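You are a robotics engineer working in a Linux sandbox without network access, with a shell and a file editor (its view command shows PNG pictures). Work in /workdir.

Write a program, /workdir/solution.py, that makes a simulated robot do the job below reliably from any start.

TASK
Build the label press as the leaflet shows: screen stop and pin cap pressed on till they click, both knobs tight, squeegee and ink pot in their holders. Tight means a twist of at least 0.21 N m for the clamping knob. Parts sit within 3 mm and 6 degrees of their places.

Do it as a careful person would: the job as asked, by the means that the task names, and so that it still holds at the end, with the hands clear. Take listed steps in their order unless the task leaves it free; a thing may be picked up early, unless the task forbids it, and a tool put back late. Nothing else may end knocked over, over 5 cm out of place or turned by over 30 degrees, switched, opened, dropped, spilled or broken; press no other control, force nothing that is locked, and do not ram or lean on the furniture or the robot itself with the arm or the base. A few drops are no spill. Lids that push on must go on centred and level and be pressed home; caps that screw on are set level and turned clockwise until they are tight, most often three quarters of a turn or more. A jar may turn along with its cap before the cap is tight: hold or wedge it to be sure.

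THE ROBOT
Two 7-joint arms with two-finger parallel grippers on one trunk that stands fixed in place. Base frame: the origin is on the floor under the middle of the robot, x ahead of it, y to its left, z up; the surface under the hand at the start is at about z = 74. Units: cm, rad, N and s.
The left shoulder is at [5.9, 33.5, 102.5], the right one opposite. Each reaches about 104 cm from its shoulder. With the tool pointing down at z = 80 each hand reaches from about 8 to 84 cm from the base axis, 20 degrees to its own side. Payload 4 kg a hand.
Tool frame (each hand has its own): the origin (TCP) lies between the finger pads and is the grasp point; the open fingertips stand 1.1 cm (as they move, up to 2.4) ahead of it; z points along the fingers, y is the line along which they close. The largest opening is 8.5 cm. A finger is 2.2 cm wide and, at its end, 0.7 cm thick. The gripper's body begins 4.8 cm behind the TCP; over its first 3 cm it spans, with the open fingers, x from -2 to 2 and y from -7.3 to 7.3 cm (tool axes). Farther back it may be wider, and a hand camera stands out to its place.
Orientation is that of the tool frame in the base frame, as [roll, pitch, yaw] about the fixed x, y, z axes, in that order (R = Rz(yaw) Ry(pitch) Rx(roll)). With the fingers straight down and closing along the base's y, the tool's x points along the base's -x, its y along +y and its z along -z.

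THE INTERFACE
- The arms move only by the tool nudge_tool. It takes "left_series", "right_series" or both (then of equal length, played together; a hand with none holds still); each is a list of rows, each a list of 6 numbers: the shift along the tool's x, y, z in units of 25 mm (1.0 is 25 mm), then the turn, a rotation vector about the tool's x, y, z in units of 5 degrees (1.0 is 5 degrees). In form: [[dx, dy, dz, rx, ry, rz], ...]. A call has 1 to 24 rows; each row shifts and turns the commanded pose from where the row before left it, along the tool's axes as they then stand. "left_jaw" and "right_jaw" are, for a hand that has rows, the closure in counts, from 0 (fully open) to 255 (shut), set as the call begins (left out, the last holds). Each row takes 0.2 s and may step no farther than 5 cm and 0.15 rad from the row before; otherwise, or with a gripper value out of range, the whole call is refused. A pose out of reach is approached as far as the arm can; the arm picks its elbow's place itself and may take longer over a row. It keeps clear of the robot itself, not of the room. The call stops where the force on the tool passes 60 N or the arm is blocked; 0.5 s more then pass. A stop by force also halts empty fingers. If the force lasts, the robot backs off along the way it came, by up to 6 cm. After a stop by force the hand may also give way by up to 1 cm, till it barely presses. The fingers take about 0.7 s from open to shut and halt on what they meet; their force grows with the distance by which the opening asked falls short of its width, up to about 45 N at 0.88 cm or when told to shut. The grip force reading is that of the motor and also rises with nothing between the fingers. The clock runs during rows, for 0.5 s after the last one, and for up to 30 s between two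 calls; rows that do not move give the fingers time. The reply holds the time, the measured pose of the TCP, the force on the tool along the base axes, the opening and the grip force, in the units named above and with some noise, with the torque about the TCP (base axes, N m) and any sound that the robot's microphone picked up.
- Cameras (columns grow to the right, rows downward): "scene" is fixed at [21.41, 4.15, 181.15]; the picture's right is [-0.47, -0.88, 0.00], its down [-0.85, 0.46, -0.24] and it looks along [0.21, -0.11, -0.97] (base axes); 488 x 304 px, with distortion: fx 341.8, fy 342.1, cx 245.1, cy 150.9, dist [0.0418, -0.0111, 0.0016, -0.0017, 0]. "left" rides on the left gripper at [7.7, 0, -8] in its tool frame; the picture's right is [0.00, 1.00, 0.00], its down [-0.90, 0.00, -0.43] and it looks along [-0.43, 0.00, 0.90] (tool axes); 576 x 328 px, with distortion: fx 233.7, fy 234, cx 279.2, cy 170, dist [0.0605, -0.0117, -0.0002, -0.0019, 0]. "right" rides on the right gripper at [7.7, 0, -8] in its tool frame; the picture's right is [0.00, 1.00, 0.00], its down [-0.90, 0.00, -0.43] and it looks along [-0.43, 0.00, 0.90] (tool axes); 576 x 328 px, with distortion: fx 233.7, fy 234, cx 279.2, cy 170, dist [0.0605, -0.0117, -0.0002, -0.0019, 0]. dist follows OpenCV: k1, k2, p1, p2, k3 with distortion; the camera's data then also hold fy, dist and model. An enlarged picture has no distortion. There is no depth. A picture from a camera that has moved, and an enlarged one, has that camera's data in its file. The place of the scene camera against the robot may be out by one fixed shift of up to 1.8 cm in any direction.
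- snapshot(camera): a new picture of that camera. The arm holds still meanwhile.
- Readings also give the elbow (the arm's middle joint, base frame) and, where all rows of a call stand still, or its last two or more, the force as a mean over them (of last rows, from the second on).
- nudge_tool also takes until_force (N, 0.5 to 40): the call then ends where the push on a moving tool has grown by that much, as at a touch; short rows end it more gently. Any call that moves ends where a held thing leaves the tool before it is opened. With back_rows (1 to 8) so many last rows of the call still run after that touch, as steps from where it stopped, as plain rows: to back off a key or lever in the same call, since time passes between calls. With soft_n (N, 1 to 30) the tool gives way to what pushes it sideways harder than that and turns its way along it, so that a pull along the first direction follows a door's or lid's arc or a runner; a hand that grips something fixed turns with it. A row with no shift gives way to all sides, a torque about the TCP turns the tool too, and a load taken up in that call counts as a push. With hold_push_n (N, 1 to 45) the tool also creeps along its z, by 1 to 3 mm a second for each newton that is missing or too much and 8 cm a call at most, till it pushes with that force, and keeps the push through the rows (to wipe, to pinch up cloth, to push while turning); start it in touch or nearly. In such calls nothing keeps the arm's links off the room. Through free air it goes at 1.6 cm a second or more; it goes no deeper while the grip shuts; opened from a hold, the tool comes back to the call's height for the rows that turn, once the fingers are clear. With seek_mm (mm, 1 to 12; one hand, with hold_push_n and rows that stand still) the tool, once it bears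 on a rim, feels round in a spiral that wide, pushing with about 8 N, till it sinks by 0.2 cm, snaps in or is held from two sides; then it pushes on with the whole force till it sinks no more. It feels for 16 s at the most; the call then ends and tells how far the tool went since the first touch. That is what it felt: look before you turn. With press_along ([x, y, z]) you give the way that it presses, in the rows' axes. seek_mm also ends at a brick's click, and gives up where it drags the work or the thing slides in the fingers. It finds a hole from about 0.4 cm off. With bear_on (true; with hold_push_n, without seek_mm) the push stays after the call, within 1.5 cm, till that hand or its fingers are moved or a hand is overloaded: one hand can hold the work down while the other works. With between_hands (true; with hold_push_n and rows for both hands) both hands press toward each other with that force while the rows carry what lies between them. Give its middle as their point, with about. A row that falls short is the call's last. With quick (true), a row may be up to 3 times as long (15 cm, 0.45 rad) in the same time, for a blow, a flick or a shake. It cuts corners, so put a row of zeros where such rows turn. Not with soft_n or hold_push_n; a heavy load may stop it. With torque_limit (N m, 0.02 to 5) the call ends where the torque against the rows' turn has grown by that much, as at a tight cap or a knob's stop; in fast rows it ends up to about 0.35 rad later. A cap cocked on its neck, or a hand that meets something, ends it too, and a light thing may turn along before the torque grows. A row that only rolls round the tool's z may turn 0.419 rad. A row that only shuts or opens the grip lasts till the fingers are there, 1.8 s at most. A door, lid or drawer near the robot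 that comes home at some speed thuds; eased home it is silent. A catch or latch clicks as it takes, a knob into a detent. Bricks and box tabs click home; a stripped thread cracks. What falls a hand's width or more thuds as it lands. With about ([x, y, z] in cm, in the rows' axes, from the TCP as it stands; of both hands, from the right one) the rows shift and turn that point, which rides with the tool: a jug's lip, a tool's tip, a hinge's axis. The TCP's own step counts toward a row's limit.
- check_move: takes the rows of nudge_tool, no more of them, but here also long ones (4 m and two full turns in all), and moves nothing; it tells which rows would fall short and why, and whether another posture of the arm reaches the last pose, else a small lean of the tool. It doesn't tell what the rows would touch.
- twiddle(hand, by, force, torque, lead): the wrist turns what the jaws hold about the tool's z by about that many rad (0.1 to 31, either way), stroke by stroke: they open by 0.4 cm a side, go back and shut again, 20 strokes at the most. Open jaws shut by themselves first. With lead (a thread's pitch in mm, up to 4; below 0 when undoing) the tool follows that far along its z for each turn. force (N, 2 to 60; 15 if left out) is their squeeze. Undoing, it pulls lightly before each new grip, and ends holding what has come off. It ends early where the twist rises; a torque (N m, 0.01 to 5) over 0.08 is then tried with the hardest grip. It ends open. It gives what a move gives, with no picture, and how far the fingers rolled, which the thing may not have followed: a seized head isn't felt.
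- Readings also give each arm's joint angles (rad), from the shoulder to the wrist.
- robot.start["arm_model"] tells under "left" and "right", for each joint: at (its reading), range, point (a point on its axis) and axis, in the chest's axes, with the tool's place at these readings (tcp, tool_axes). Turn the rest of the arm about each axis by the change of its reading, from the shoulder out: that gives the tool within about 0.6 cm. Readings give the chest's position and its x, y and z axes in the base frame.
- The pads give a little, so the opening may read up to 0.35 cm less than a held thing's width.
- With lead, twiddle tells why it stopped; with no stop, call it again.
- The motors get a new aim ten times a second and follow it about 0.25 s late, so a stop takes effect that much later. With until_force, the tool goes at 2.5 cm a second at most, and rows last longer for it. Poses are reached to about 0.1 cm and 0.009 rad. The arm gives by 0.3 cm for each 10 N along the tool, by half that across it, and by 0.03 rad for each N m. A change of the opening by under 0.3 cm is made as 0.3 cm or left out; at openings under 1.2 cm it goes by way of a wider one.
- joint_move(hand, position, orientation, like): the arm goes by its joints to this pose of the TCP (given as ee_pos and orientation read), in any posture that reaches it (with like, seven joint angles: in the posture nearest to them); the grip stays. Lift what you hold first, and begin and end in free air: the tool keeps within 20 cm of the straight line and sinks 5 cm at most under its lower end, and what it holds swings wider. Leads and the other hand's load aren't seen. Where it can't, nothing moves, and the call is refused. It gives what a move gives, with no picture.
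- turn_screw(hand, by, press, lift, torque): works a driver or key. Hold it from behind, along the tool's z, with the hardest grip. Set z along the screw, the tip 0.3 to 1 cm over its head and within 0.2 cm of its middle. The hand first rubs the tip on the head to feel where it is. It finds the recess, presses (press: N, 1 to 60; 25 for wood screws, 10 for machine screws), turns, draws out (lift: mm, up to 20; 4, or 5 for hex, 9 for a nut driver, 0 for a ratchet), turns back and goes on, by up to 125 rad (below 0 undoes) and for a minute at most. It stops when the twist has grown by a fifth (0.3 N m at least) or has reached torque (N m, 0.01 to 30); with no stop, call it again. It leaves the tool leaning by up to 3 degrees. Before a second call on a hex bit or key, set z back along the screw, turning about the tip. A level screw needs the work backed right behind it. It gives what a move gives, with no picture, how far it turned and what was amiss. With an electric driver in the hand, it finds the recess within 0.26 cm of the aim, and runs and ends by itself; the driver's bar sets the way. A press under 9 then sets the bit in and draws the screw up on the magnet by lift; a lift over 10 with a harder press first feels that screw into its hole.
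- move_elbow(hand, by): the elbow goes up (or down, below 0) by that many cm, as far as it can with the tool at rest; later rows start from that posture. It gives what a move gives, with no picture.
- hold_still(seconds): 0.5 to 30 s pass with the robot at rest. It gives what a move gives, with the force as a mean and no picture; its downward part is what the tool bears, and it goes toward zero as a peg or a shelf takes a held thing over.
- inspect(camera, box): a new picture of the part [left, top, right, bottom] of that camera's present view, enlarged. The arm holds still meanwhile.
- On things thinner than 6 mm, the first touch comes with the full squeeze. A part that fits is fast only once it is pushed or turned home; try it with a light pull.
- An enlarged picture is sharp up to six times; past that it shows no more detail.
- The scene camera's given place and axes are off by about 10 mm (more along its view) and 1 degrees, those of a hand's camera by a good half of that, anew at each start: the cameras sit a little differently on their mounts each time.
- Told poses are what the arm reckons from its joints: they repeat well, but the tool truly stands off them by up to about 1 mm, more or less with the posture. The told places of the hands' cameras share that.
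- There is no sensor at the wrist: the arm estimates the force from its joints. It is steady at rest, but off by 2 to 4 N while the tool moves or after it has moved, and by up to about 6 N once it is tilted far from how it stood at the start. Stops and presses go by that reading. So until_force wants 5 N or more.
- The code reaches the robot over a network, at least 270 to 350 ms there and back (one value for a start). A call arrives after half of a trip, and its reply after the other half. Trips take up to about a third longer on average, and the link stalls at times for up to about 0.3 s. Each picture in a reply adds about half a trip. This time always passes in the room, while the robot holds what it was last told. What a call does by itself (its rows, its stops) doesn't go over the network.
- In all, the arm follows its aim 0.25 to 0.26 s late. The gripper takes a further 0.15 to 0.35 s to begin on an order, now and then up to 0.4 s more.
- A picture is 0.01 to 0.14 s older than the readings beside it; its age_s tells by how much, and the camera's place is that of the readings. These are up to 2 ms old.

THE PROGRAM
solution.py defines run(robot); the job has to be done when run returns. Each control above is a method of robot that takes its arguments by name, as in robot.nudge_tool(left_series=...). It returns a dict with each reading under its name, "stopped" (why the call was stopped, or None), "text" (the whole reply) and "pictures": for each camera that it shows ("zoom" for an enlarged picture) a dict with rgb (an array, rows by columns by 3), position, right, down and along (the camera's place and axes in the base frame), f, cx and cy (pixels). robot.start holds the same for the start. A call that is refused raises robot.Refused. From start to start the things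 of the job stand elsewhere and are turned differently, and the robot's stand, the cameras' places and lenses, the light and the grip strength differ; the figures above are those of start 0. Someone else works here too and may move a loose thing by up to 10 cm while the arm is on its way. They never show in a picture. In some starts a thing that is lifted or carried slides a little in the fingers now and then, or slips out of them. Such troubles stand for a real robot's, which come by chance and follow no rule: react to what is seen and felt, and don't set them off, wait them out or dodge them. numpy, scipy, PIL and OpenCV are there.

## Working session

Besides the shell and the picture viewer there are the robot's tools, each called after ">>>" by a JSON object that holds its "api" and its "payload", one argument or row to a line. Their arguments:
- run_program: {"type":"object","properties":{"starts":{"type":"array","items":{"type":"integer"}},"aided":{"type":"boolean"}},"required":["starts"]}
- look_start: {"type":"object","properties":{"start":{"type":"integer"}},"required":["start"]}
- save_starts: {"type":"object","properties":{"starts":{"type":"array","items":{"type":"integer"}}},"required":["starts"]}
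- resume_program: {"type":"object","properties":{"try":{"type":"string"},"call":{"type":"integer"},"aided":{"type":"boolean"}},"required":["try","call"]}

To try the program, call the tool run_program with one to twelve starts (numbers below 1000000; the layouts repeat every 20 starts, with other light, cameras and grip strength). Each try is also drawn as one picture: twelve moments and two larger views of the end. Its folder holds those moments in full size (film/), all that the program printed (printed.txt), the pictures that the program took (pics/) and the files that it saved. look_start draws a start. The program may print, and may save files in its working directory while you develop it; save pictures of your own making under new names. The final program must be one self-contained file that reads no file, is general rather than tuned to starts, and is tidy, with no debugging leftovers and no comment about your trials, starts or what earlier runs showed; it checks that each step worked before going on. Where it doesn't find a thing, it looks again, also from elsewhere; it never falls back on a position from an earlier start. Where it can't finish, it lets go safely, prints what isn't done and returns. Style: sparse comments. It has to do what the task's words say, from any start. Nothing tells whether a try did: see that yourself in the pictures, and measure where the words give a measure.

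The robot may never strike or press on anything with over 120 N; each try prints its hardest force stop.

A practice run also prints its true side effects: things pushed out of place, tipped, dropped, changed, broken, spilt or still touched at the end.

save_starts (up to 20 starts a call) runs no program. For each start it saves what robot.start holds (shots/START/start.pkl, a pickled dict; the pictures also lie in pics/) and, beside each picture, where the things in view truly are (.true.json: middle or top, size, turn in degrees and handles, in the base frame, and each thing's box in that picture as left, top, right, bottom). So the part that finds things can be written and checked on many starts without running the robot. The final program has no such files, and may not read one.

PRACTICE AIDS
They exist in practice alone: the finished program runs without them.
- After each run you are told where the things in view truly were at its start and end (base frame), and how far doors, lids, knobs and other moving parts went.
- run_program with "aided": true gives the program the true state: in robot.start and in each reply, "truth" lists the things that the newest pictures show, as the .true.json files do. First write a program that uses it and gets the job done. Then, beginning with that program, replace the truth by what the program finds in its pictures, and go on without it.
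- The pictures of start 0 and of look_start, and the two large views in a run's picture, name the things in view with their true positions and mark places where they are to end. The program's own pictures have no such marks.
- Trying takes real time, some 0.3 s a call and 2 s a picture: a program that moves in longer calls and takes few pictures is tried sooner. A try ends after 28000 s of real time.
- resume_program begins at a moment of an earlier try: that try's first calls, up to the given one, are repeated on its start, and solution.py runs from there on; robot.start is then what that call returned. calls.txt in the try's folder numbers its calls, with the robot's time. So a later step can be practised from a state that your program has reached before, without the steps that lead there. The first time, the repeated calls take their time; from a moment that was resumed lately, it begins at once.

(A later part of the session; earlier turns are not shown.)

```bash
cd /workdir && cat src/f_scene.py
```

```text
# ---------------------------------------------------------------- knowing the table

SPOTS = {"right": [(54, -20), (54, -55), (30, -58), (30, -20)], "left": [(54, 15), (30, 18)]}
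MORE_SPOTS = {"right": [(42, -38), (68, -40), (45, -76), (22, -40), (66, -14)], "left": [(42, 0), (68, 8), (44, 36), (22, 2), (22, 36)]}


class Scene:
    """The robot, and what it knows of the things on the table."""

    def __init__(self, robot):
        self.robot, self.state = robot, dict(robot.start)
        self.hands = self.left, self.right = Hand(self, "left"), Hand(self, "right")
        self.things, self.hints, self.upset, self.bans = [], [], {}, {}
        self.base = self.top = self.cells = None
        self.level, self.snaps, self.surveyed = TABLE, 0, False

    def call(self, name, **arguments):
        reply = getattr(self.robot, name)(**arguments)
        self.state.update(reply)
        self.snaps += ("snap" in str(reply.get("heard"))) - ("pop" in str(reply.get("heard")))
        return reply

    def other(self, hand):
        return self.left if hand is self.right else self.right

    def clearance(self, P, limit, skip=()):
        limit = min(limit, P[:, 2].min() - self.level)
        low, high = P.min(0), P.max(0)
        for shape, T in self.bodies(skip):
            mid = apply(T, shape.mid)
            if norm(mid - np.clip(mid, low, high)) < shape.radius + limit:
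                limit = shape.distance(apply(inv(T), P), limit)
        return limit

    def bodies(self, skip=()):
        """Every known shape with its pose."""
        lying = [(thing.shape, thing.T) for thing in self.things if thing not in skip]
        return lying + [(hand.held.shape, hand.T @ hand.grip) for hand in self.hands if hand.held and hand.held not in skip]

    def near(self, point, reach, skip=()):
        return [(shape, T) for shape, T in self.bodies(skip) if norm(apply(T, shape.mid) - point) < reach + shape.radius]

    def free_spots(self, thing, most=9):
        size = thing.shape.radius
        room = cv2.distanceTransform(np.uint8(beyond(self.top, GRID) < -1), cv2.DIST_L2, 3)
        for other in self.things:
            if other is not thing:
                room = np.minimum(room, beyond(ConvexHull(other.corners[:, :2]).equations, GRID))
        reach = [abs(np.linalg.norm(GRID[..., :2] - hand.arm.shoulder[:2], axis=2) - 50) for hand in self.hands]
        merit = np.where(room > size + 2, np.minimum(room - size, 7) - 0.15 * np.maximum(*reach) - np.clip(np.minimum(*reach) - 12, 0, None), -99)
        spots = []
        while len(spots) < most and merit.max() > -15:
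            spots.append(GRID[np.unravel_index(merit.argmax(), merit.shape)][:2])
            merit[np.linalg.norm(GRID[..., :2] - spots[-1], axis=2) < 11] = -99
        return spots

    def make_way(self, hand):
        self.park(self.other(hand))

    def park(self, hand):
        if not hand.parked:
            hand.travel(frame([34, hand.side * 60, 106], rot(Z * rad(180 + hand.side * 40)) @ DOWN), alone=False)
            hand.parked = True

    def view_from(self, hand, poses, costs, alone=True, jaw=OPEN, margin=2.0, ahead=None):
        """Goes to the easiest of these poses that works, and from which the tool can move by ahead."""
        costs = hand.arm.ease(poses)[0] + costs
        other, reach = self.other(hand).hull(), np.zeros(3) if ahead is None else 2 * ahead
        clear = (poses[k] for k in costs.argsort()[:np.isfinite(costs).sum()]
                 if self.clearance(hand.skin(poses[k], jaw), margin, [hand.held]) >= margin
                 and (alone or other.query(hand.skin(shifted(poses[k], reach), jaw), distance_upper_bound=6)[0].min() > 4))
        for T in itertools.islice(clear, 5 if alone else 14):
            try:
                if alone:
                    self.make_way(hand)
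                if hand.can_reach(T):
                    hand.travel(T, None if hand.held else jaw, [] if ahead is None else [shifted(T, ahead)], alone)
                    return True
            except Dropped:
                raise
            except Trouble:
                continue
        return False

    def look_at(self, hand, spot, distance, swerve=0.0):
        point = np.array([*spot[:2], self.level])
        out = math.atan2(*(point - hand.arm.shoulder)[1::-1])
        ways = list(itertools.product((swerve, out + swerve), np.radians([0, 10, 20, 30, 40, -10, -20, -30])))
        return self.view_from(hand, [hand.looking(point, distance, *way) for way in ways],
                              np.array([2 * abs(tilt) + 0.2 * abs(azimuth - swerve) for azimuth, tilt in ways]))

    def look_round(self, point, distance, hand=None):
        """Brings a camera over the point and then to several sides of it, and gives its hand each time."""
        first = hand or self.nearest_hand(point)
        for hand, sides in ((first, ((0, 0), (70, 28), (-70, 28), (0, 38))), (self.other(first), ((0, 0), (0, 35)))):
            out = math.atan2(*(point - hand.arm.shoulder)[1::-1])
            for side, tilt in np.radians(sides):
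                ways = list(itertools.product(np.radians([0, -25, 25]), np.radians([0, 10, -10, 20]), (0, 0.6, 1.0)))
                poses = [hand.looking(point, distance, out + side + swerve, tilt + lean, side * roll) for swerve, lean, roll in ways]
                if self.view_from(hand, poses, np.array([abs(swerve) + 2 * abs(lean) + 0.1 * roll for swerve, lean, roll in ways])):
                    yield hand

    def nearest_hand(self, point):
        return min(self.hands, key=lambda hand: norm(point[:2] - hand.arm.shoulder[:2]))

    def survey(self):
        """Finds the base and the leaflet, tunes both cameras on the base, then finds the parts."""
        views, found = [], None
        for spots in (SPOTS, MORE_SPOTS):
            for hand in (self.left, self.right):
                mine = [hand.picture() for spot in spots[hand.name] if self.look_at(hand, spot, 42)]
                if hand.tint is None:
                    hand.tint = table_tint([hand.first, *mine])
                for view in mine:
                    view.tint = hand.tint
                views += mine
            found = max(filter(None, map(find_base, views)), key=lambda fit: fit.support * fit.count, default=None)
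            if found and found.support > 0.3:
                break
        else:
            raise Trouble("the base is not to be seen")
        self.base = Thing(BASE, frame([*found.T[:2, 3], TABLE], rot(Z * heading(found.T))))
        self.chart(views)
        right, left = self.tune(self.right), self.tune(self.left)
        self.base.T = nudged(right, gap(right, left) / 2)
        self.level = self.base.T[2, 3]
        self.right.usual, self.left.usual = gap(right, self.base.T)[:3], gap(left, self.base.T)[:3]
        self.chart(views)
        for hand in (self.left, self.right):
            for spot in SPOTS[hand.name]:
                if self.look_at(hand, spot, 42):
                    self.observe(hand)
        self.follow_hints()
        self.surveyed = True

    def chart(self, views):
        cells = survey_map(views)
        self.top = ConvexHull(GRID[cv2.erode(np.uint8(cells > 0), np.ones((3, 3))) > 0][:, :2]).equations - (0, 0, 1)
        leaflet = find_leaflet(cells, views)
        self.things = [self.base] + ([] if leaflet is None else [Thing(LEAFLET, leaflet)])

    def tune(self, hand):
        """Learns how the camera sits on the hand, from views of the base from several sides."""
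        point = apply(self.base.T, (0, 0, 1))
        out = math.atan2(*(point - hand.arm.shoulder)[1::-1])
        views = []
        for distance, azimuth, tilt, roll in ((32, 0, 10, -80), (24, -75, 26, 0), (30, 0, 50, 0), (22, 0, 15, 0), (24, 75, 26, 0), (32, 0, 10, 80)):
            leans = [(k, lean) for k in (1, 0.8, 0.6) for lean in (0, 12, 24, -12, -24)]
            poses = [frame(point, rot(rot(Z * out) @ Y * -rad(lean))) @ frame(-point)
                     @ hand.looking(point, distance, out + k * rad(azimuth), rad(tilt), k * rad(roll)) for k, lean in leans]
            if self.view_from(hand, poses, np.array([4 * (1 - k) + abs(lean) / 20 for k, lean in leans])):
                views.append(hand.picture(self.base.corners, 0.5))
        fit = calibrate(BASE.shape, self.base.T, views) if len(views) > 2 else None
        note("tune", hand.name, len(views), fit and (round(fit.support, 2), gap(self.base.T, fit.T).round(3), fit.sigma[6:].round(3)), hand.fix[:3, 3].round(2))  #dev
        if fit is None or fit.support < 0.35:
            raise Trouble(f"the {hand.name} camera can't be tuned on the base")
        self.base.T = frame(fit.T[:3, 3], rot(Z * heading(fit.T)))
        return self.base.T

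    def move_base(self, T):
        move = T @ inv(self.base.T)
        for thing in self.things:
            if thing.fitted or thing is self.base:
                thing.T = move @ thing.T

    def find_base_again(self):
        was = self.base.T
        for hand in sorted(self.hands, key=lambda hand: norm((was[:3, 3] - hand.arm.shoulder)[:2])):
            for swerve in (0, 0.9):
                if self.look_at(hand, self.base.mid, 44, swerve):
                    view = hand.picture()
                    found = find_base(view, self.fitted())
                    if found and found.support > 0.25:
                        self.move_base(frame([*found.T[:2, 3], self.level], rot(Z * heading(found.T))))
                        fit = settle(BASE.shape, self.base.T, [hand.picture(self.base.corners, 1)], FLAT, (span(1), span(1), [0]),
                                     self.bodies([self.base]))
                        note("base again", gap(was, fit.T).round(2), round(fit.support, 2))  #dev
                        if fit.support > 0.3:
                            return self.move_base(frame([*fit.T[:2, 3], self.level], rot(Z * heading(fit.T))))
                        self.move_base(was)

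    def fitted(self):
        """The shape of the base with all that is on it."""
        shape = Shape()
        for thing in self.things:
            if thing.fitted or thing is self.base:
                shape.add(thing.shape, inv(self.base.T) @ thing.T)
        return Kind("press", shape.done())

    def surplus(self, kind):
        return sum(thing.kind is kind for thing in self.things) - kind.count

    def sought(self):
        """The kinds that an unknown patch may be, and how likely: one that is known may have been moved."""
        kinds = {kind: 1 if self.surplus(kind) < 0 else 0.9 for kind in PARTS if self.surplus(kind) < 0 or self.loose(kind)}
        for kind, like, odds in ((STAND, STAND, 1), (CRADLE, CRADLE, 0.87), (FULL_CRADLE, CRADLE, 1)):
            if self.surplus(like) < 0:
                kinds[kind] = odds
        return kinds

    def add(self, thing, views):
        if thing.kind is FULL_CRADLE:
            parts = [Thing(CRADLE, thing.T), Thing(PIN, thing.T @ PIN_IN_CRADLE)]
            parts[1].quality, parts[1].cradled = thing.quality, True
        else:
            parts = [thing]
        for view in views if thing.kind is CAP else ():
            thing.T = mouth_first(thing.T, view)
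        note("found", thing.name, thing.mid.round(2), round(math.degrees(heading(thing.T))), thing.T[2, :3].round(2), round(thing.quality, 2))  #dev
        self.things += parts
        return parts

    def observe(self, hand, reach=38.0):
        """Forgets things in this view that have gone or are known twice, and looks closely at what is new."""
        view = hand.picture()
        centre = view.on_level((view.w / 2, view.h / 2), self.level)
        canvas = Canvas(view, centre, 8, top=self.top)
        for thing in list(self.things):
            if thing.kind.pinches and not thing.fitted and norm(thing.mid - centre) < reach:
                clear = view.open_to(apply(thing.T, thing.shape.P[::9]), self.near(thing.mid, 12, [thing])).mean()
                if clear > 0.75 and (canvas.judge(thing.shape, thing.T)[0] < -0.1 or self.surplus(thing.kind) > 0):
                    note("gone", thing.name)  #dev
                    self.forget(thing)
        for shape, T in self.bodies():
            canvas.cover(shape, T, 3)
        rim = cv2.dilate(np.uint8(~Canvas(view, centre, 8).free), np.ones((9, 9)), borderValue=1) > 0
        for blob in canvas.blobs(self.level):
            outline = canvas.footprint(blob, self.level + 1)
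            spot = outline.mean(0)
            if norm(spot - centre) > reach or np.ptp(outline, axis=0).max() > 40 or not (blob & canvas.free).any():
                continue
            found = [] if (blob & rim).any() else self.study(hand, outline)
            for thing in found:
                canvas.cover(thing.shape, thing.T, 3)
            if not found:
                self.hints.append(spot)

    def study(self, hand, outline):
        """Names the things within this outline, from an enlarged picture."""
        spot, found = outline.mean(0), []
        view = hand.picture(outline, 2.5)
        canvas = Canvas(view, spot, 7, self.bodies(), self.top)
        area = np.zeros(canvas.free.shape, np.uint8)
        cv2.fillConvexPoly(area, cv2.convexHull(np.int32(canvas.view.pixels(outline))), 1)
        area = cv2.dilate(area, np.ones((7, 7))) > 0
        for _ in range(3):
            patch = np.any([blob & area for blob in canvas.blobs(self.level, 0.8)] + [area & False], 0)
            thing = canvas.identify(self.sought(), patch, self.level, self.upset, self.near(spot, 10))
            if thing is None or self.clearance(apply(thing.T, thing.shape.P[::3]), 0) < -0.45:
                break
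            found += self.add(thing, [view])
            canvas.cover(thing.shape, thing.T, 3)
        return found

    def forget(self, thing, upset=False):
        self.things = [t for t in self.things if t is not thing and not (thing.cradled and t.kind is CRADLE)]
        self.miss(thing.kind, thing.mid, upset)

    def miss(self, kind, spot, upset):
        """Notes where to look for a thing, and whether it may have toppled."""
        self.hints.append(spot)
        if upset or kind in self.upset:
            self.upset[kind] = spot

    def loose(self, kind):
        return sorted((t for t in self.things if t.kind is kind and not t.fitted), key=lambda t: -t.quality)

    def follow_hints(self, kind=None):
        """Looks at the places where something unknown showed, till the kind is found."""
        seen = []
        while self.hints and len(seen) < 8 and not (kind and self.loose(kind)):
            spot = self.hints.pop()
            explained = not kind and self.clearance(np.array([[*spot[:2], self.level + 1.2]]), 1.1) < 1.1
            if not explained and all(norm((spot - other)[:2]) > 6 for other in seen):
                seen.append(spot)
                hand = self.nearest_hand(spot)
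                note("hint", spot.round(1))  #dev
                if self.look_at(hand, spot, 34):
                    self.observe(hand, 24)

    def pin_down(self, kind, point):
        """The thing at this point, in whatever way it lies, from close views on several sides; or None."""
        box = point + box_points((-1, -1, -1), (1, 1, 1), 2) * kind.shape.radius
        views = [hand.picture(box) for hand in itertools.islice(self.look_round(point, 20 + kind.shape.radius), 4)]
        thing = Hunt(kind, views, point, self.near(point, 25), self.level).thing(point) if len(views) > 1 else None
        return thing and self.add(thing, views)[0]

    def hunt(self, kind, spot, reach):
        """Looks for a thing that may lean, or lie on the press or on the robot's stand."""
        spot = np.array([*spot[:2], self.level + 2])
        views = [hand.picture() for hand in itertools.islice(self.look_round(spot, 35), 3)]
        places = Hunt(kind, views, spot, self.bodies(), self.level).places(spot, reach) if len(views) > 1 else ()
        for point in [P for P in places if beyond(self.top, P) < 1 or (P[0] < 22 and abs(P[1]) < 45)][:3]:
            if self.pin_down(kind, point):
                return

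    def searches(self, kind):
        """Looks in ever more places, and pauses after each."""
        yield self.follow_hints(kind)
        for cradle in self.loose(CRADLE) if kind is PIN else ():
            self.forget(cradle)
            yield self.follow_hints(kind)
        if kind in self.upset:
            yield self.hunt(kind, self.upset[kind], 24)
        for spots, distance, swerve in ((SPOTS, 42, 0), (MORE_SPOTS, 36, 0), (SPOTS, 36, 0.9), (MORE_SPOTS, 36, -0.9)):
            for hand in self.hands:
                for spot in spots[hand.name]:
                    if self.look_at(hand, spot, distance, swerve):
                        yield self.observe(hand)
            yield self.follow_hints(kind)
            self.upset.setdefault(kind, self.base.mid)
        for spot in (self.base.mid, *SPOTS["left"], *SPOTS["right"], (20, 0)):
            yield self.hunt(kind, spot, 22)

    def locate(self, kind):
        """A loose thing of this kind. Looks for one if none is known."""
        for _ in itertools.chain([None], self.searches(kind)):
            for thing in self.loose(kind):
                if not thing.doubtful:
                    return thing
                self.things.remove(thing)
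                self.pin_down(kind, thing.mid) or self.things.append(thing)
                self.things[-1].doubtful = False
                return self.things[-1]
        raise Lost(f"the {kind.name} is not to be found")
```

```bash
cd /workdir && cat src/d_hand.py
```

```text
# ---------------------------------------------------------------- the arms

OPEN = 8.5
ALOFT = TABLE + 27


class Trouble(Exception):
    """A step went wrong in a way that a fresh look and a new try may mend."""


class Dropped(Trouble):
    pass


class Moved(Trouble):
    pass


class Shifted(Trouble):
    pass


class Lost(Trouble):
    pass


def fingertip(width):
    """How far the fingertips stand ahead of the TCP at this opening."""
    return math.sqrt(5.7 ** 2 - (width / 2 - 0.55) ** 2) - 3.25


def finger_outlines(width):
    y, z = width / 2, fingertip(width)
    pad = np.array([[y, z - 4], [y + 1.3, z - 4], [y + 1.3, z - 0.9], [y + 0.7, z], [y, z]])
    links = np.array([[0.6, -9], [7, -9], [max(7, y + 3.1), -6.5], [y + 3.1, z - 4.1], [y + 1.3, z - 3.6], [y, z - 3.8], [0.6, -7]])
    return (pad, 1.1), (links, 1.85)


@functools.lru_cache(None)
def finger_shape(width):
    s = Shape()
    for (outline, half), side in itertools.product(finger_outlines(width), (1, -1)):
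        s.prism(outline * (side, 1), -half, half, ALONG_X, top=0, foot=0, side=0)
    return s.done()


def box_points(low, high, pitch):
    grid = np.meshgrid(*[np.linspace(a, b, math.ceil((b - a) / pitch) + 1) for a, b in zip(low, high)])
    P = np.stack(grid, -1).reshape(-1, 3)
    return P[(np.isclose(P, low) | np.isclose(P, high)).any(1)]


@functools.lru_cache(None)
def hand_points(width):
    """Points on the skin of the fingers, and of the rest of the hand up to the wrist."""
    groups = []
    for (outline, half), pitch in zip(finger_outlines(width), (0.55, 1.2)):
        ring = np.vstack([np.linspace(a, b, math.ceil(norm(b - a) / pitch), endpoint=False)
                          for a, b in zip(outline, np.roll(outline, -1, 0))])
        groups.append(np.array([(x, side * y, z) for x in np.linspace(-half, half, 4) for y, z in ring for side in (1, -1)]))
    body = [groups[1], box_points((-1.8, -2.4, -6), (1.8, 2.4, -4.8), 1.2), box_points((-5.8, -2.5, -11.6), (-3, 2.5, -8), 1.8),
            box_points((6.4, -2.3, -11.5), (10, 2.3, -7.8), 1.8), box_points((4, -4.6, -17), (7.8, 4.6, -14), 3)]
    body += [np.c_[circle(3.9 if z > -13 else 4.9, 12), np.full(12, z)] for z in np.arange(-10, -37, -3.0)]
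    return groups[0], np.vstack(body)


class Arm:
    """The arm's reach, from the joint model taken as a shoulder, an elbow and a wrist."""

    SWIVELS = np.radians([0, -15, 15, -30, 30])

    def __init__(self, model, chest):
        self.limits = np.array(model["range"])
        points, axes, T = [], [], np.eye(4)
        for point, axis, at in zip(np.array(model["point"]), unit(model["axis"]), model["at"]):
            points.append(apply(T, point))
            axes.append(T[:3, :3] @ axis)
            T = T @ frame(point) @ spin(-at * axis) @ frame(-point)
        self.signs = np.sign(np.array(axes)[::2, 2])
        self.home = T[:3, :3] @ np.array(model["tool_axes"]).T
        self.shoulder = np.array(model["point"][1]) + chest
        self.upper, self.fore = points[3][2] - points[1][2], points[5][2] - points[3][2]
        self.tool = apply(T, model["tcp"])[2] - points[5][2]

    def postures(self, poses):
        """Joint angles for each pose and each swivel of the elbow, and the shoulder's distance from the wrist."""
        d = poses[:, :3, 3] - poses[:, :3, 2] * self.tool - self.shoulder
        stretch = np.linalg.norm(d, axis=1)
        D = np.clip(stretch, 12, self.upper + self.fore - 0.01)[:, None, None]
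        d = unit(d)[:, None]
        up = unit(Z - d * d[..., 2:])
        out = np.cos(self.SWIVELS)[:, None] * up + np.sin(self.SWIVELS)[:, None] * np.cross(d, up)
        a = (self.upper ** 2 - self.fore ** 2 + D * D) / (2 * D)
        elbow = a * d + np.sqrt(self.upper ** 2 - a * a) * out
        z1, z2 = unit(elbow), unit(D * d - elbow)
        y = unit(np.cross(z1, z2))
        upper = np.stack([np.cross(y, z1), y, z1], -1)
        wrist = np.stack([np.cross(y, z2), y, z2], -2) @ (poses[:, None, :3, :3] @ self.home.T)

        def ball(M):
            return np.arctan2(M[..., 1, 2], M[..., 0, 2]), np.arccos(np.clip(M[..., 2, 2], -1, 1)), np.arctan2(M[..., 2, 1], -M[..., 2, 0])

        q = np.stack([*ball(upper), np.arccos(np.clip((z1 * z2).sum(-1), -1, 1)), *ball(wrist)], -1)
        q[..., ::2] *= self.signs
        return q, stretch

    def elbow_top(self, T):
        return self.shoulder[2] + self.upper * math.cos(self.postures(T[None])[0][0, 0, 1])

    def ease(self, poses):
        """A cost for each pose that grows near the joints' ends and is infinite out of reach, and its posture."""
        q, stretch = self.postures(np.array(poses).reshape(-1, 4, 4))
        room = np.minimum(q - self.limits[:, 0], self.limits[:, 1] - q)
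        cost = (np.clip(0.35 - room, 0, None) ** 2).sum(-1) * 12 + np.abs(self.SWIVELS) * 0.5
        cost += np.clip(0.3 - q[..., 5], 0, None) * 2 + np.clip(np.abs(q[..., 4]) - 1.6, 0, None)
        cost[room.min(-1) < 0.07] = np.inf
        k = cost.argmin(1)
        i = np.arange(len(k))
        far = stretch - (self.upper + self.fore - 5)
        return cost[i, k] + np.where(far > 4, np.inf, np.clip(far, 0, None) * 0.15), q[i, k]


def swing(A, B, lap=0, step=4.8, turn=0.145):
    """Poses from A to B in steps that a row may take; lap 1 rolls the long way round."""
    axis = np.cross(A[:3, 2], B[:3, 2])
    tilt = unit(axis) * math.atan2(norm(axis), A[:3, 2] @ B[:3, 2])
    roll = rotvec((rot(tilt) @ A[:3, :3]).T @ B[:3, :3])[2]
    roll -= lap * math.copysign(2 * math.pi, roll)
    shift = B[:3, 3] - A[:3, 3]
    n = max(1, math.ceil(max(norm(shift) / step, math.hypot(norm(tilt), roll) / turn)))
    return [frame(A[:3, 3] + s * shift, rot(s * tilt) @ A[:3, :3] @ rot(s * roll * Z)) for s in np.arange(1, n + 1) / n]


def rows_through(poses):
    steps = [inv(A) @ B for A, B in zip(poses, poses[1:])]
    return [[float(x) for x in np.r_[S[:3, 3] / 2.5, rotvec(S[:3, :3]) / rad(5)].round(5)] for S in steps]


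class Hand:
    def __init__(self, job, name):
        self.job, self.robot, self.name = job, job.robot, name
        start = self.robot.start
        self.arm = Arm(start["arm_model"][name], np.array(start["chest position"]))
        self.side = 1 if name == "left" else -1
        self.fix, self.offset, self.bias, self.mounts = np.eye(4), np.eye(4), np.zeros(3), []
        self.held, self.grip, self.width, self.tint = None, None, 0.0, None
        self.parked, self.mean, self.usual = False, self.told, np.zeros(3)
        self.lens = start["pictures"][name]
        self.first = self.take_in(self.lens)

    def reading(self, what):
        return np.array(self.job.state[f"{self.name}_{what}"], float)

    @property
    def opening(self):
        return float(self.reading("opening"))

    @property
    def told(self):
        return frame(self.reading("ee_pos"), Rotation.from_euler("xyz", self.reading("orientation")).as_matrix())

    @property
    def T(self):
        """The tool's pose, in the terms of the camera's last picture; offset is what the base's look has added."""
        return self.offset @ shifted(self.told, self.bias)

    @property
    def load(self):
        """The held thing's corners."""
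        return apply(self.T @ self.grip, self.held.shape.corners)

    @property
    def camera(self):
        return self.T @ self.mount @ self.fix

    def take_in(self, pic):
        view = View(pic, self.fix, self.tint)
        if len(self.mounts) < 12:
            self.mounts.append(inv(self.told) @ view.told)
            mounts = np.array(self.mounts)
            self.mount = frame(mounts[:, :3, 3].mean(0), Rotation.from_matrix(mounts[:, :3, :3]).mean().as_matrix())
        view.mount, view.fingers = self.mount, [finger_shape(round(self.opening, 1))]
        self.bias = view.tool[:3, 3] - self.told[:3, 3]
        view.told = self.offset @ view.told
        return view

    def picture(self, points=None, margin=1.0):
        """The whole view, or an enlargement round these points."""
        lens = self.lens
        h, w = lens["rgb"].shape[:2]
        if points is not None:
            C = apply(inv(self.camera), np.reshape(points, (-1, 3)))
            C = C[C[:, 2] > 2]
        if points is None or not len(C):
            return self.take_in(self.job.call("snapshot", camera=self.name)["pictures"][self.name])
        xy = C[:, :2] / C[:, 2:]
        r2 = np.minimum((xy * xy).sum(1, keepdims=True), 2.5)
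        k1, k2 = lens.get("dist", (0, 0))[:2]
        uv = xy * (1 + k1 * r2 + k2 * r2 * r2) * lens["f"] + (lens["cx"], lens["cy"])
        pad = margin * lens["f"] / C[:, 2].mean()
        low, high = np.clip(uv.min(0) - pad, 0, (w, h)), np.clip(uv.max(0) + pad, 0, (w, h))
        size = np.array([w, h]) * np.clip(((high - low) / (w, h)).max(), 1 / 6, 1)
        low = np.clip((low + high - size) / 2, 0, (w, h) - size)
        box = [int(v) for v in (*low, *(low + size))]
        return self.take_in(self.job.call("inspect", camera=self.name, box=box)["pictures"]["zoom"])

    def play(self, rows, jaw=None, **options):
        if jaw is not None:
            options[f"{self.name}_jaw"] = int(np.clip(round(255 * (1 - jaw / OPEN)), 0, 255))
        for k in range(0, len(rows), 24):
            reply = self.job.call("nudge_tool", **{f"{self.name}_series": rows[k:k + 24]}, **options)
            self.reckon(rows[k:k + 24])
            if reply["stopped"]:
                break
        return reply

    def reckon(self, rows):
        """Each move ends with an error of its own; mean is the pose about which they scatter."""
        for row in np.array(rows):
            self.mean = self.mean @ frame(row[:3] * 2.5, rot(row[3:] * rad(5)))
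        miss = gap(self.mean, self.told)
        self.mean = nudged(self.mean, miss * (0.35 if norm(miss[:3]) < 0.17 and norm(miss[3:]) < 0.012 else 1))

    def rows_to(self, T, step):
        A = self.offset @ shifted(self.mean, self.bias)
        return rows_through([A, *swing(A, T, step=step)])

    def line(self, T, step=4.8, jaw=None, rest=0, **options):
        return self.play(self.rows_to(T, step) + [[0.0] * 6] * rest, jaw, **options)

    def set_jaw(self, width):
        return self.play([[0.0] * 6], width)

    def push(self, T, force, step=0.25):
        """Moves on to T, slowly, till the push has grown by force."""
        reply = self.line(T, max(step, norm(gap(self.T, T)[:3]) / 22), until_force=force)
        self.check()
        return reply

    def bear(self, way, force, rows=3, **options):
        """Presses along the way with this force."""
        reply = self.play([[0.0] * 6] * rows, hold_push_n=force, press_along=(way @ self.T[:3, :3]).tolist(), **options)
        self.check()
        return reply

    def at(self, T, within=0.6):
        d = gap(self.T, T)
        return norm(d[:3]) < within and norm(d[3:]) < within * 0.05

    def can_follow(self, poses):
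        keep = np.unique(np.linspace(0, len(poses) - 1, min(24, len(poses))).round().astype(int))
        rows = rows_through([self.T] + [poses[k] for k in keep])
        return "fall short" not in self.robot.check_move(**{f"{self.name}_series": rows})["text"]

    def can_reach(self, T):
        """Whether the robot has any posture for this pose."""
        text = self.robot.check_move(**{f"{self.name}_series": rows_through([self.T, *swing(self.T, T, step=25, turn=0.5)])})["text"]
        return "fall short" not in text or "another posture" in text

    def roll_room(self, poses):
        """How near the last joint would come to its end along the poses."""
        q = self.arm.postures(np.array([self.T, *poses]))[0][:, 0]
        wrist = np.unwrap(q[:, 6] + np.cos(np.minimum(q[:, 5], math.pi / 2)) * np.unwrap(q[:, 4]))
        now = self.reading("joint angles")
        end = now[6] + math.cos(min(abs(now[5]), math.pi / 2)) * now[4] + wrist[-1] - wrist[0]
        return self.arm.limits[6, 1] - abs(end)

    def skin(self, T, width, every=2):
        P = np.vstack(hand_points(round(width, 1)))[::every]
        if self.held:
            P = np.r_[P, apply(self.grip, self.held.shape.corners)]
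        return apply(T, P)

    def hull(self):
        """A tree of points on the whole arm as it stands."""
        joints = self.arm.shoulder, self.reading("elbow"), self.T[:3, 3] - self.T[:3, 2] * self.arm.tool
        ball = unit(box_points((-1, -1, -1), (1, 1, 1), 0.7)) * 5.2
        links = [P + ball for A, B in zip(joints, joints[1:]) for P in np.linspace(A, B, 14)]
        return cKDTree(np.vstack([self.skin(self.T, self.opening, 1), *links]))

    def routes(self, T, width):
        """Ways to T over everything on the table and round the other arm, simplest first."""
        A, job = self.T, self.job
        other = job.other(self).hull()

        def apart(P):
            return other.query(self.skin(P, width), distance_upper_bound=6)[0].min()

        least = min(4.5, apart(A) - 0.7, apart(T) - 0.7)
        lift = max(TABLE + 9.0 - self.skin(P, width)[:, 2].min() + P[2, 3] for P in (A, *swing(A, T, step=20, turn=0.4)))
        middle = (A[:3, 3] + T[:3, 3]) / 2 - self.arm.shoulder
        detours = [None] + [self.arm.shoulder[:2] + unit(middle[:2]) * r for r in (45, 35)]
        asides = (0,) if job.other(self).parked else (0, 12, 22)
        for extra, aside, via, lap in itertools.product((0, 3, 7, 14), asides, detours, (0, 1)):
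            B, C = (shifted(P, Z * max(0, lift + extra - P[2, 3])) for P in (A, T))
            near = [norm(P[:3, 3] - job.other(self).T[:3, 3]) < 45 for P in (A, T)]
            E, F = (shifted(P, Y * self.side * aside * k) for P, k in zip((B, C), near))
            bend = np.zeros(3) if via is None else np.r_[via - (E[:2, 3] + F[:2, 3]) / 2, 0]
            length = norm(F[:3, 3] - E[:3, 3]) + 1e-3
            cruise = swing(E, F, lap, step=4.8 * length / (length + 3.2 * norm(bend)))
            cruise = [shifted(P, bend * math.sin(math.pi * (k + 1) / len(cruise))) for k, P in enumerate(cruise)]
            if len(cruise) > 70 or self.roll_room(cruise) < -0.35:
                continue
            up, out, back, down = (swing(P, Q) if norm(gap(P, Q)) > 0.05 else [] for P, Q in ((A, B), (B, E), (F, C), (C, T)))
            route = up + out + cruise + back + down
            if (all(job.clearance(self.skin(P, width), 1.2, [self.held]) >= 1.2 for P in (out + cruise + back)[:-1])
                    and all(apart(P) >= least for P in route)):
                yield route

    def travel(self, T, jaw=None, then=(), alone=True):
        """Carries the tool to T, in a posture from which the poses in then can be reached."""
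        onward = [P for A, B in zip([T, *then], then) for P in swing(A, B)]
        if alone:
            self.job.make_way(self)
        self.parked, self.offset = False, frame(self.usual)
        # High up the shoulder is near its dead point, and straight moves wind the arm up.
        high = not self.held and self.T[2, 3] > ALOFT - 1
        if high or not self.glide(T, jaw, onward) or (self.wound > 1.8 and not self.held):
            self.reposture(T)
            if not self.glide(T, jaw, onward):
                raise Trouble(f"the {self.name} arm can't get there")
        if alone and 0.7 < self.wound < 1.5:
            self.check(self.job.call("move_elbow", hand=self.name, by=0.7 * (self.arm.elbow_top(self.T) - self.reading("elbow")[2])))
        if not self.at(T) or (onward and not self.can_follow(onward)):
            raise Trouble(f"the {self.name} arm can't get there")

    @property
    def wound(self):
        return abs(self.reading("joint angles")[2])

    def glide(self, T, jaw, onward):
        for route in itertools.islice(self.routes(T, max(self.opening, jaw or 0)), 4):
            if self.can_follow(route + onward):
                self.check(self.play(rows_through([self.T, *route]), jaw))
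                if not self.at(T):
                    self.check(self.line(T))
                return True
        return False

    def reposture(self, T):
        """Goes by the joints, elbow up, to somewhere over T."""
        inward = np.r_[self.arm.shoulder[:2] - T[:2, 3], 0]
        aloft = [shifted(T, Z * max(0, ALOFT - T[2, 3]) * k + inward * pull) for k, pull in ((1, 0), (1, 0.12), (0.6, 0), (1, 0.25), (1, -0.3))]
        choices = [(P, q) for P, cost, q in zip(aloft, *self.arm.ease(aloft))
                   if cost < np.inf and self.job.clearance(self.skin(P, OPEN), 4, [self.held]) >= 4][:2]
        out = self.T[:3, 3] - self.arm.shoulder
        hub = frame([*(self.arm.shoulder[:2] + unit(out[:2]) * 36), ALOFT + 6], self.T[:3, :3])
        for start in (shifted(self.T, Z * max(0, ALOFT - self.T[2, 3])), hub):
            if choices and not self.at(start, 1.5):
                self.check(self.line(start))
            for P, q in choices:
                try:
                    self.check(self.job.call("joint_move", hand=self.name, position=P[:3, 3].tolist(), like=q.tolist(),
                                             orientation=Rotation.from_matrix(P[:3, :3]).as_euler("xyz").tolist()))
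                except self.robot.Refused:
                    continue
                return self.reckon([])

    def check(self, reply=None):
        if self.held and self.opening < self.width - 0.45:
            raise Dropped(f"the {self.held.name} slipped out of the fingers")
        if reply and reply["stopped"]:
            raise Trouble(f"the {self.name} arm was stopped: {reply['stopped']}")
        return reply

    def looking(self, point, distance, azimuth, tilt, roll=0.0):
        """The tool's pose for a view of the point, tilted from straight down toward the azimuth."""
        R = rot(Z * azimuth) @ rot(-Y * tilt) @ np.c_[-Y, -X, -Z] @ rot(Z * roll)
        return frame(point - R[:, 2] * distance, R) @ inv(self.mount)
```

```bash
cd /workdir && cat src/a_geom.py src/b_models.py
```

```text
"""Builds the label press with two arms and their hand cameras. Units: cm, rad, N."""
import copy
import functools
import itertools
import math

import cv2
import numpy as np
from scipy import ndimage
from scipy.spatial import ConvexHull, cKDTree
from scipy.spatial.transform import Rotation

X, Y, Z = np.eye(3)
DOWN = np.diag([-1.0, 1.0, -1.0])
TABLE = 74.0
rad = math.radians


# ---------------------------------------------------------------- geometry

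def rot(v):
    return cv2.Rodrigues(np.array(v, float))[0]


def rotvec(R):
    return Rotation.from_matrix(R).as_rotvec()


def unit(v):
    v = np.asarray(v, float)
    return v / np.maximum(np.linalg.norm(v, axis=-1, keepdims=True), 1e-12)


def norm(v):
    return float(np.linalg.norm(v))


def wrap(a):
    return (a + math.pi) % (2 * math.pi) - math.pi


def frame(p=(0, 0, 0), R=None):
    T = np.eye(4)
    T[:3, 3] = p
    if R is not None:
        T[:3, :3] = R
    return T


def spin(v):
    return frame(R=rot(v))


def inv(T):
    return frame(-T[:3, :3].T @ T[:3, 3], T[:3, :3].T)


def apply(T, P):
    return np.asarray(P, float) @ T[:3, :3].T + T[:3, 3]


def shifted(T, d):
    return frame(T[:3, 3] + d, T[:3, :3])


def nudged(T, d):
    """T shifted by d[:3] and turned by d[3:] about its own origin, in the outer axes."""
    return frame(T[:3, 3] + d[:3], rot(d[3:]) @ T[:3, :3])


def gap(A, B):
    """The six numbers that nudge A onto B."""
    return np.r_[B[:3, 3] - A[:3, 3], rotvec(B[:3, :3] @ A[:3, :3].T)]


def heading(T):
    return math.atan2(T[1, 0], T[0, 0])


def upright(up):
    """A turn that brings this direction to the vertical."""
    axis = np.cross(up, Z)
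    return rot((unit(axis) if norm(axis) > 1e-6 else X) * math.atan2(norm(axis), up[2]))


def circle(r, n=32, at=(0, 0), phase=0.0):
    a = phase + np.arange(n) * 2 * math.pi / n
    return np.c_[np.cos(a), np.sin(a)] * r + at


def oblong(w, d, r=0.0, at=(0, 0)):
    pts = []
    for k, (sx, sy) in enumerate(((1, 1), (-1, 1), (-1, -1), (1, -1))):
        for a in np.linspace(0, math.pi / 2, 6 if r else 1) + k * math.pi / 2:
            pts.append((sx * (w / 2 - r) + r * math.cos(a), sy * (d / 2 - r) + r * math.sin(a)))
    return np.array(pts) + at


def hull_planes(P):
    eq = ConvexHull(P).equations
    return eq[np.unique(eq.round(4), axis=0, return_index=True)[1]]


def beyond(edges, P):
    """How far the points lie outside a convex outline on the level."""
    return (P[..., :2] @ edges[:, :2].T + edges[:, 2]).max(-1)


class Shape:
    """Convex solids, and points along the edges that a camera can see on them."""

    def __init__(self, pitch=0.25):
        self.pitch, self.solids, self.rows = pitch, [], []

    def edge(self, a, b, n1, n2, sharp, weight):
        n = max(1, round(norm(b - a) / self.pitch))
        w = weight * min(1.0, norm(b - a) / self.pitch + 0.2)
        for s in (np.arange(n) + 0.5) / n:
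            self.rows.append(np.r_[a + s * (b - a), unit(b - a), n1, n2, sharp, w])

    def prism(self, outline, z0, z1, T=np.eye(4), top=1.0, foot=1.0, side=1.0, solid=True, paint=None, taper=None):
        """The weights say how far each kind of edge is trusted; taper is the outline at the top."""
        upper = outline if taper is None else taper
        lo = apply(T, np.c_[outline, np.full(len(outline), z0)])
        hi = apply(T, np.c_[upper, np.full(len(outline), z1)])
        up = T[:3, 2]
        normals = unit(np.cross(np.roll(lo, -1, 0) - lo, hi - lo))
        for i, n in enumerate(normals):
            j = (i + 1) % len(lo)
            if top:
                self.edge(hi[i], hi[j], n, up, top > 0, abs(top))
            if foot:
                self.edge(lo[i], lo[j], n, -up, foot > 0, abs(foot))
            if side:
                self.edge(lo[i], hi[i], n, normals[i - 1], side > 0 and n @ normals[i - 1] < 0.85, abs(side))
        if solid:
            P = np.r_[lo, hi]
            self.solids.append((hull_planes(P), P, paint))
        return self

    def rim(self, outline, z, T=np.eye(4), face=1, weight=1.0):
        P = apply(T, np.c_[outline, np.full(len(outline), z)])
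        for a, b in zip(P, np.roll(P, -1, 0)):
            self.edge(a, b, face * T[:3, 2], face * T[:3, 2], True, weight)
        return self

    def add(self, other, T):
        for row in other.rows:
            self.rows.append(np.r_[apply(T, row[:3]), (row[3:12].reshape(3, 3) @ T[:3, :3].T).ravel(), row[12:]])
        self.solids += [(hull_planes(apply(T, P)), apply(T, P), paint) for _, P, paint in other.solids]
        return self

    def done(self):
        rows = np.array(self.rows).reshape(-1, 14)
        self.P, self.tangent, self.n1, self.n2 = (rows[:, k:k + 3] for k in (0, 3, 6, 9))
        self.sharp, self.weight = rows[:, 12] > 0, rows[:, 13]
        paints = {paint for _, _, paint in self.solids if paint}
        self.paints = sorted(paints | {"metal"} if "steel" in paints else paints)
        self.corners = np.vstack([s[1] for s in self.solids])
        self.low, self.high = self.corners.min(0), self.corners.max(0)
        self.mid = (self.low + self.high) / 2
        self.radius = float(np.linalg.norm(self.corners - self.mid, axis=1).max())
        return self

    def distance(self, P, limit):
        """How near the points P come to the shape, up to limit; below 0 if they are in it."""
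        P = P[((P > self.low - limit) & (P < self.high + limit)).all(1)]
        for planes, corners, _ in self.solids if len(P) else ():
            Q = P[((P > corners.min(0) - max(limit, 0)) & (P < corners.max(0) + max(limit, 0))).all(1)]
            if len(Q):
                limit = min(limit, (Q @ planes[:, :3].T + planes[:, 3]).max(1).min())
        return limit

    def facing(self, eye):
        d = unit(eye - self.P)
        a, b = (d * self.n1).sum(1), (d * self.n2).sum(1)
        return np.flatnonzero(np.where(self.sharp, np.maximum(a, b) > 0.08, (a > 0) != (b > 0)))

    def outward(self, k, eye, ways):
        """For edge points on the outline, 1 where the way leads out of the shape and -1 where into it; else 0."""
        d = eye - self.P[k]
        outline = ((d * self.n1[k]).sum(1) > 0) != ((d * self.n2[k]).sum(1) > 0)
        return np.sign((ways * (self.n1[k] + self.n2[k])).sum(1)) * outline

    def hides(self, P, eye, margin=-0.04):
        """Which of the points P this shape hides from the eye."""
        hidden = np.zeros(len(P), bool)
        ray = eye - P
        length2 = (ray * ray).sum(1)
        for planes, corners, _ in self.solids:
            mid = corners.mean(0)
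            t = np.clip(((mid - P) * ray).sum(1) / length2, 0, 1)
            reach = np.linalg.norm(corners - mid, axis=1).max() + max(margin, 0)
            near = np.flatnonzero(~hidden & (np.linalg.norm(P + t[:, None] * ray - mid, axis=1) < reach))
            if len(near):
                a = P[near] @ planes[:, :3].T + planes[:, 3] - margin
                b = ray[near] @ planes[:, :3].T
                t = -a / np.where(np.abs(b) < 1e-9, 1e-9, b)
                hidden[near] = np.where(b < 0, t, 0).max(1, initial=0) < np.where(b < 0, 1, t).min(1, initial=1)
        return hidden


# ---------------------------------------------------------------- the parts
# Each part's frame has the axes that the base has once the part is fitted: x to the right, y to the back.

ALONG_X = frame(R=np.c_[Y, Z, X])
PLATE = 0.8
HINGE_Y, HINGE_Z = 10.5, 6.6


def base_shape():
    s = Shape(0.3).prism(oblong(22.96, 26.56, 1.2), 0, 0.75, foot=0, side=0, paint="teal")
    sockets = [(oblong(3.82, 3.82, 0.45, (0, -3.2)), oblong(3.08, 3.08, 0, (0, -3.2)), 2.55),
               (oblong(2.46, 6.68, 0.35, (-9.3, -5)), oblong(1.88, 6.12, 0, (-9.3, -5)), 3.75),
               (circle(1.01, 24, (0, -10.7)), circle(0.62, 24, (0, -10.7)), 2.36),
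               (circle(2.28, 32, (8.9, -5)), circle(1.99, 32, (8.9, -5)), 1.94)]
    sockets += [(oblong(2.25, 3.84, 0.35, (x, HINGE_Y)), oblong(1.68, 3.28, 0, (x, HINGE_Y)), 2.55) for x in (-5.35, 5.35)]
    for outer, inner, z in sockets:
        s.prism(outer, 0.75, z - 0.12, foot=0.3, top=0, side=0.5, paint="teal")
        s.rim(outer, z - 0.04, weight=0.5).rim(inner, z - 0.12)
    s.prism(oblong(5.96, 7.38, 0, (0, 8.59)), 0.75, 5.26, foot=0.3, paint="teal")
    s.prism(oblong(5.96, 0.38, 0, (0, 12.09)), 5.26, 6.62, foot=0.3, paint="teal")
    return s.prism(oblong(5.96, 0.28, 0, (0, 5.04)), 5.26, 5.6, foot=0, top=0.5, paint="teal").done()


def stop_shape():
    s = Shape(0.12).prism(circle(0.6, 24), 0.06, 1.6, top=0, foot=-1, side=0.6, paint="steel")
    s.prism(circle(0.95, 24), 1.6, 4.72, side=0.5, paint="steel")
    return s.prism(circle(0.95, 24), 4.72, 5.27, foot=0, top=-1.5, side=4, paint="black").done()


def post_shape():
    s = Shape(0.15).prism(oblong(2.99, 2.99), 0.03, 3.97, top=0, foot=0.5, side=0.6, paint="steel")
    return s.rim(oblong(2.86, 2.86), 3.99).rim(oblong(2.86, 2.86), 0.01, face=-1).done()


def platen_shape():
    s = Shape(0.2).prism(oblong(5.6, 10.0, 0.8), 1.03, 1.98, paint="white")
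    return s.prism(oblong(3.8, 3.8, 0.4), 0, 1.03, top=0, foot=0.5, side=0.5, paint="white").done()


def block_shape():
    arch = circle(1.6, 32, (0, 5.8))[:17]
    s = Shape(0.15).prism(np.r_[[[-1.6, 0], [1.6, 0]], arch], -0.8, 0.8, ALONG_X, paint="orange")
    for face in (1, -1):
        s.rim(circle(0.46, 20, (0, 5.8)), face * 0.8, ALONG_X, face)
    return s.done()


def head_shape():
    s = Shape(0.2).prism(oblong(8.94, 5.18, 0, (0, -2.59)), 0, 0.8, foot=0.3, paint="metal")
    s.prism(circle(1.3, 32, (0, 1.3)), -4.47, 4.47, ALONG_X, paint="metal")
    for side in (1, -1):
        s.rim(circle(0.4, 24, (0, 1.3)), side * 4.47, ALONG_X, side)
        s.prism(circle(0.26, 12, (3 * side, -3.5)), 0.8, 3.33, foot=0, top=-2, side=3, paint="metal")
    return s.done()


def pin_shape():
    s = Shape(0.15).prism(circle(0.39, 24), 0, 13.3, ALONG_X, foot=0, top=0, paint="metal")
    s.prism(circle(0.39, 24), 13.3, 13.68, ALONG_X, foot=0, top=-1, side=0.5, paint="metal", taper=circle(0.3, 24))
    return s.prism(circle(1.14, 24), -1.9, 0, ALONG_X, side=2, paint="red").done()


def cap_shape():
    s = Shape(0.12).prism(circle(1.15, 6), 0.04, 2.16, ALONG_X, paint="red")
    s.rim(circle(0.42, 6), 0.12, ALONG_X, -1)
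    return s.rim(circle(1.16, 6), 1.25, ALONG_X, weight=0.0).done()


def screen_shape():
    s = Shape(0.3).prism(oblong(11.96, 16.54, 1.62, (0, -1.7)), 0, 1.4, foot=0.3, solid=False)
    s.rim(oblong(8.8, 13.4, 0, (0, -1.7)), 1.4)
    for w, d, at in ((1.56, 13.4, (5.2, -1.7)), (1.56, 13.4, (-5.2, -1.7)), (10.8, 1.56, (0, 5.8)), (10.8, 1.56, (0, -9.2))):
        s.prism(oblong(w, d, 0, at), 0, 1.38, top=0, foot=0, side=0, paint="metal")
    s.prism(oblong(8.8, 13.4, 0, (0, -1.7)), 0.02, 0.08, top=0, foot=0, side=0, paint="pink")
    s.prism(oblong(9, 3.43, 0, (0, 8.285)), 0, 0.4, foot=0, side=0, paint="metal")
    for x in (3, -3):
        s.rim(circle(0.375, 20, (x, 8.6)), 0.4, weight=2)
    return s.done()


def bar_shape():
    s = Shape(0.15).prism(oblong(9, 2.2), 0, 1.1, foot=0.7, paint="blue")
    for x in (3, -3):
        s.rim(circle(0.37, 20, (x, 0)), 1.1).rim(circle(0.37, 20, (x, 0)), 0, face=-1)
    return s.done()


def knob_shape():
    lobes = circle(1, 40) * (1.39 + 0.108 * np.cos(np.arange(40) * math.pi / 4))[:, None]
    s = Shape(0.15).prism(lobes, 1.07, 2.15, top=-1, paint="black")
    s.prism(lobes, 2.15, 2.3, taper=0.87 * lobes, foot=0, top=0.5, side=0, paint="black")
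    s.prism(0.6 * lobes, 0.72, 1.07, taper=lobes, foot=0, top=0, side=0, paint="black")
    return s.prism(circle(0.68, 20), 0, 0.72, top=0, paint="brass").done()


def pot_shape():
    s = Shape(0.2).prism(circle(1.9), 0, 2.67, top=0, foot=0.5, paint="steel")
    return s.prism(circle(1.99), 2.67, 3.96, foot=0.2, paint="steel").done()


def squeegee_shape():
    s = Shape(0.15).prism(oblong(5.98, 4.6, 0.3, (0, 4.1)), -0.75, 0.75, ALONG_X, top=-0.5, foot=-0.5, side=-0.5, paint="wood")
    s.prism(oblong(5.4, 4.0, 0, (0, 4.1)), -0.9, 0.9, ALONG_X, top=0, foot=0, side=0, paint="wood")
    return s.prism(oblong(0.6, 6.0), 0, 1.8, paint="green").done()


def stand_shape():
    s = Shape(0.15).prism(oblong(3.2, 5.6, 0.8), 0, 0.4, foot=0.3, paint="white")
    s.prism(circle(1.04, 24), 0.4, 1.9, top=0, foot=0.3, paint="white")
    return s.rim(circle(1.04, 24), 2.02).rim(circle(0.64, 24), 1.9).done()


def cradle_shape():
    s = Shape(0.2).prism(oblong(11.0, 3.4, 0.8), 0, 0.4, foot=0.3, paint="white")
    for x in (-3.6, 3.6):
        s.prism(oblong(0.8, 1.6, 0, (x, 0)), 0.4, 2.7, top=0, foot=0, side=0.3, paint="white")
    return s.done()


def leaflet_shape():
    board = frame(R=rot(-X * rad(28)))
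    s = Shape(0.8).prism(oblong(42, 0.3, 0, (0, 0.15)), 0, 29.7, board)
    return s.prism(np.array([[0, 0], [19.3, 0], [11, 20]]), -21.4, 21.4, ALONG_X, top=0, foot=0, side=0).done()


def turns(axis, n):
    return [spin(axis * 2 * math.pi * k / n) for k in range(n)]


class Kind:
    """A sort of thing: its shape, the side that is up as it comes, the turns that leave it alike, where to grip it."""

    def __init__(self, name, shape, up=Z, alike=(np.eye(4),), pinches=(), count=1):
        self.name, self.shape, self.alike, self.pinches, self.count = name, shape, np.array(alike), pinches, count
        self.rests = [self.rest(up)]

    def rest(self, up):
        """The pose when it lies on the level z = 0 with its middle over the origin."""
        R = upright(np.array(up, float))
        return frame([*-(R @ self.shape.mid)[:2], -(self.shape.corners @ R[2]).min()], R)

    def period(self, rest):
        up = rest[2, :3]
        return 2 * math.pi / sum(norm(S[:3, :3] @ up - up) < 0.02 for S in self.alike)

    def all_rests(self):
        """Every way that it can lie, the usual one first."""
        hulls = [ConvexHull(P) for _, P, _ in self.shape.solids]
        centre = np.average([h.points.mean(0) for h in hulls], 0, [h.volume for h in hulls])
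        planes, ups = hull_planes(self.shape.corners), [self.rests[0][2, :3]]
        depth = -(planes[:, :3] @ centre + planes[:, 3])
        for k in depth.argsort():
            n = planes[k, :3]
            stable = (planes[:, :3] @ (centre + n * depth[k]) + planes[:, 3]).max() < 1e-3
            if stable and (self.alike[:, :3, :3] @ -n @ np.array(ups).T).max() < math.cos(rad(20)):
                ups.append(-n)
        return [self.rest(up) for up in ups]


# A pinch: its middle, the line along which the fingers close, its width, the most and least that the tips pass the middle.
BASE = Kind("base", base_shape())
STOP = Kind("screen stop", stop_shape(), X, turns(Z, 24), [((0, 0, 4.0), X, 1.9, 0.75, 0.0)])
POST = Kind("platen post", post_shape(), Z, turns(Z, 4), [((0, 0, 3.0), X, 3.0, 0.85, 0.1)])
PLATEN = Kind("platen", platen_shape(), Z, turns(Z, 2), [((0, 0, 1.5), X, 5.6, 0.85, 0.1)])
BLOCK = Kind("hinge block", block_shape(), Z, turns(Z, 2),
             [((0, 0, 5.6), X, 1.6, 0.7, 0.2), ((0, 0, 4.8), Y, 3.2, 0.75, -0.25)], 2)
HEAD = Kind("press head", head_shape(), Z, pinches=[((0, -3.5, 2.4), X, 6.5, 1.2, 0.7)])
PIN = Kind("hinge pin", pin_shape(), unit([-0.056, 0, 1]), turns(X, 24), [((-1.35, 0, 0), Y, 2.2, 1.0, 0.25)])
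CAP = Kind("pin cap", cap_shape(), Z, turns(X, 6), [((1.45, 0, 0), Y, 2.3, 0.8, 0.05), ((1.45, 0, 0), Z, 2.0, 0.8, 0.05)])
SCREEN = Kind("screen", screen_shape(), Z,
              pinches=[((0, 5.8, 0.9), Y, 1.6, 0.3, 0.3)] + [((x, -0.5, 0.9), X, 1.6, 0.6, 0.6) for x in (-5.2, 5.2)])
BAR = Kind("clamp bar", bar_shape(), Z, turns(Z, 2), [((0, 0, 0.55), Y, 2.2, 0.3, 0.05), ((0, 0, 0.55), Z, 1.1, 0.8, 0.05)])
KNOB = Kind("knob", knob_shape(), Z, turns(Z, 5), [((0, 0, 1.65), X, 3.0, 0.5, 0.0)], 2)
POT = Kind("ink pot", pot_shape(), Z, turns(Z, 24), [((0, 0, 3.0), X, 4.0, 1.2, 0.45)])
SQUEEGEE = Kind("squeegee", squeegee_shape(), X, turns(Z, 2), [((0, 0, 5.0), Y, 6.0, 0.7, -0.55)])
STAND = Kind("stand", stand_shape(), Z, turns(Z, 2))
CRADLE = Kind("cradle", cradle_shape(), Z, turns(Z, 2))
LEAFLET = Kind("leaflet", leaflet_shape())
END_FOR_END = frame([2.2, 0, 0], rot(Z * math.pi))
PIN_IN_CRADLE = frame([-5.15, 0, 2.4])
FULL_CRADLE = Kind("pin in its cradle", Shape().add(CRADLE.shape, np.eye(4)).add(PIN.shape, PIN_IN_CRADLE).done())
PARTS = STOP, POST, PLATEN, BLOCK, HEAD, PIN, CAP, SCREEN, BAR, KNOB, POT, SQUEEGEE


class Thing:
    def __init__(self, kind, T):
        self.kind, self.name, self.shape, self.T = kind, kind.name, kind.shape, T
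        self.fitted, self.cradled, self.doubtful, self.quality = False, False, False, 0.0

    @property
    def mid(self):
        return apply(self.T, self.shape.mid)

    @property
    def corners(self):
        return apply(self.T, self.shape.corners)
```

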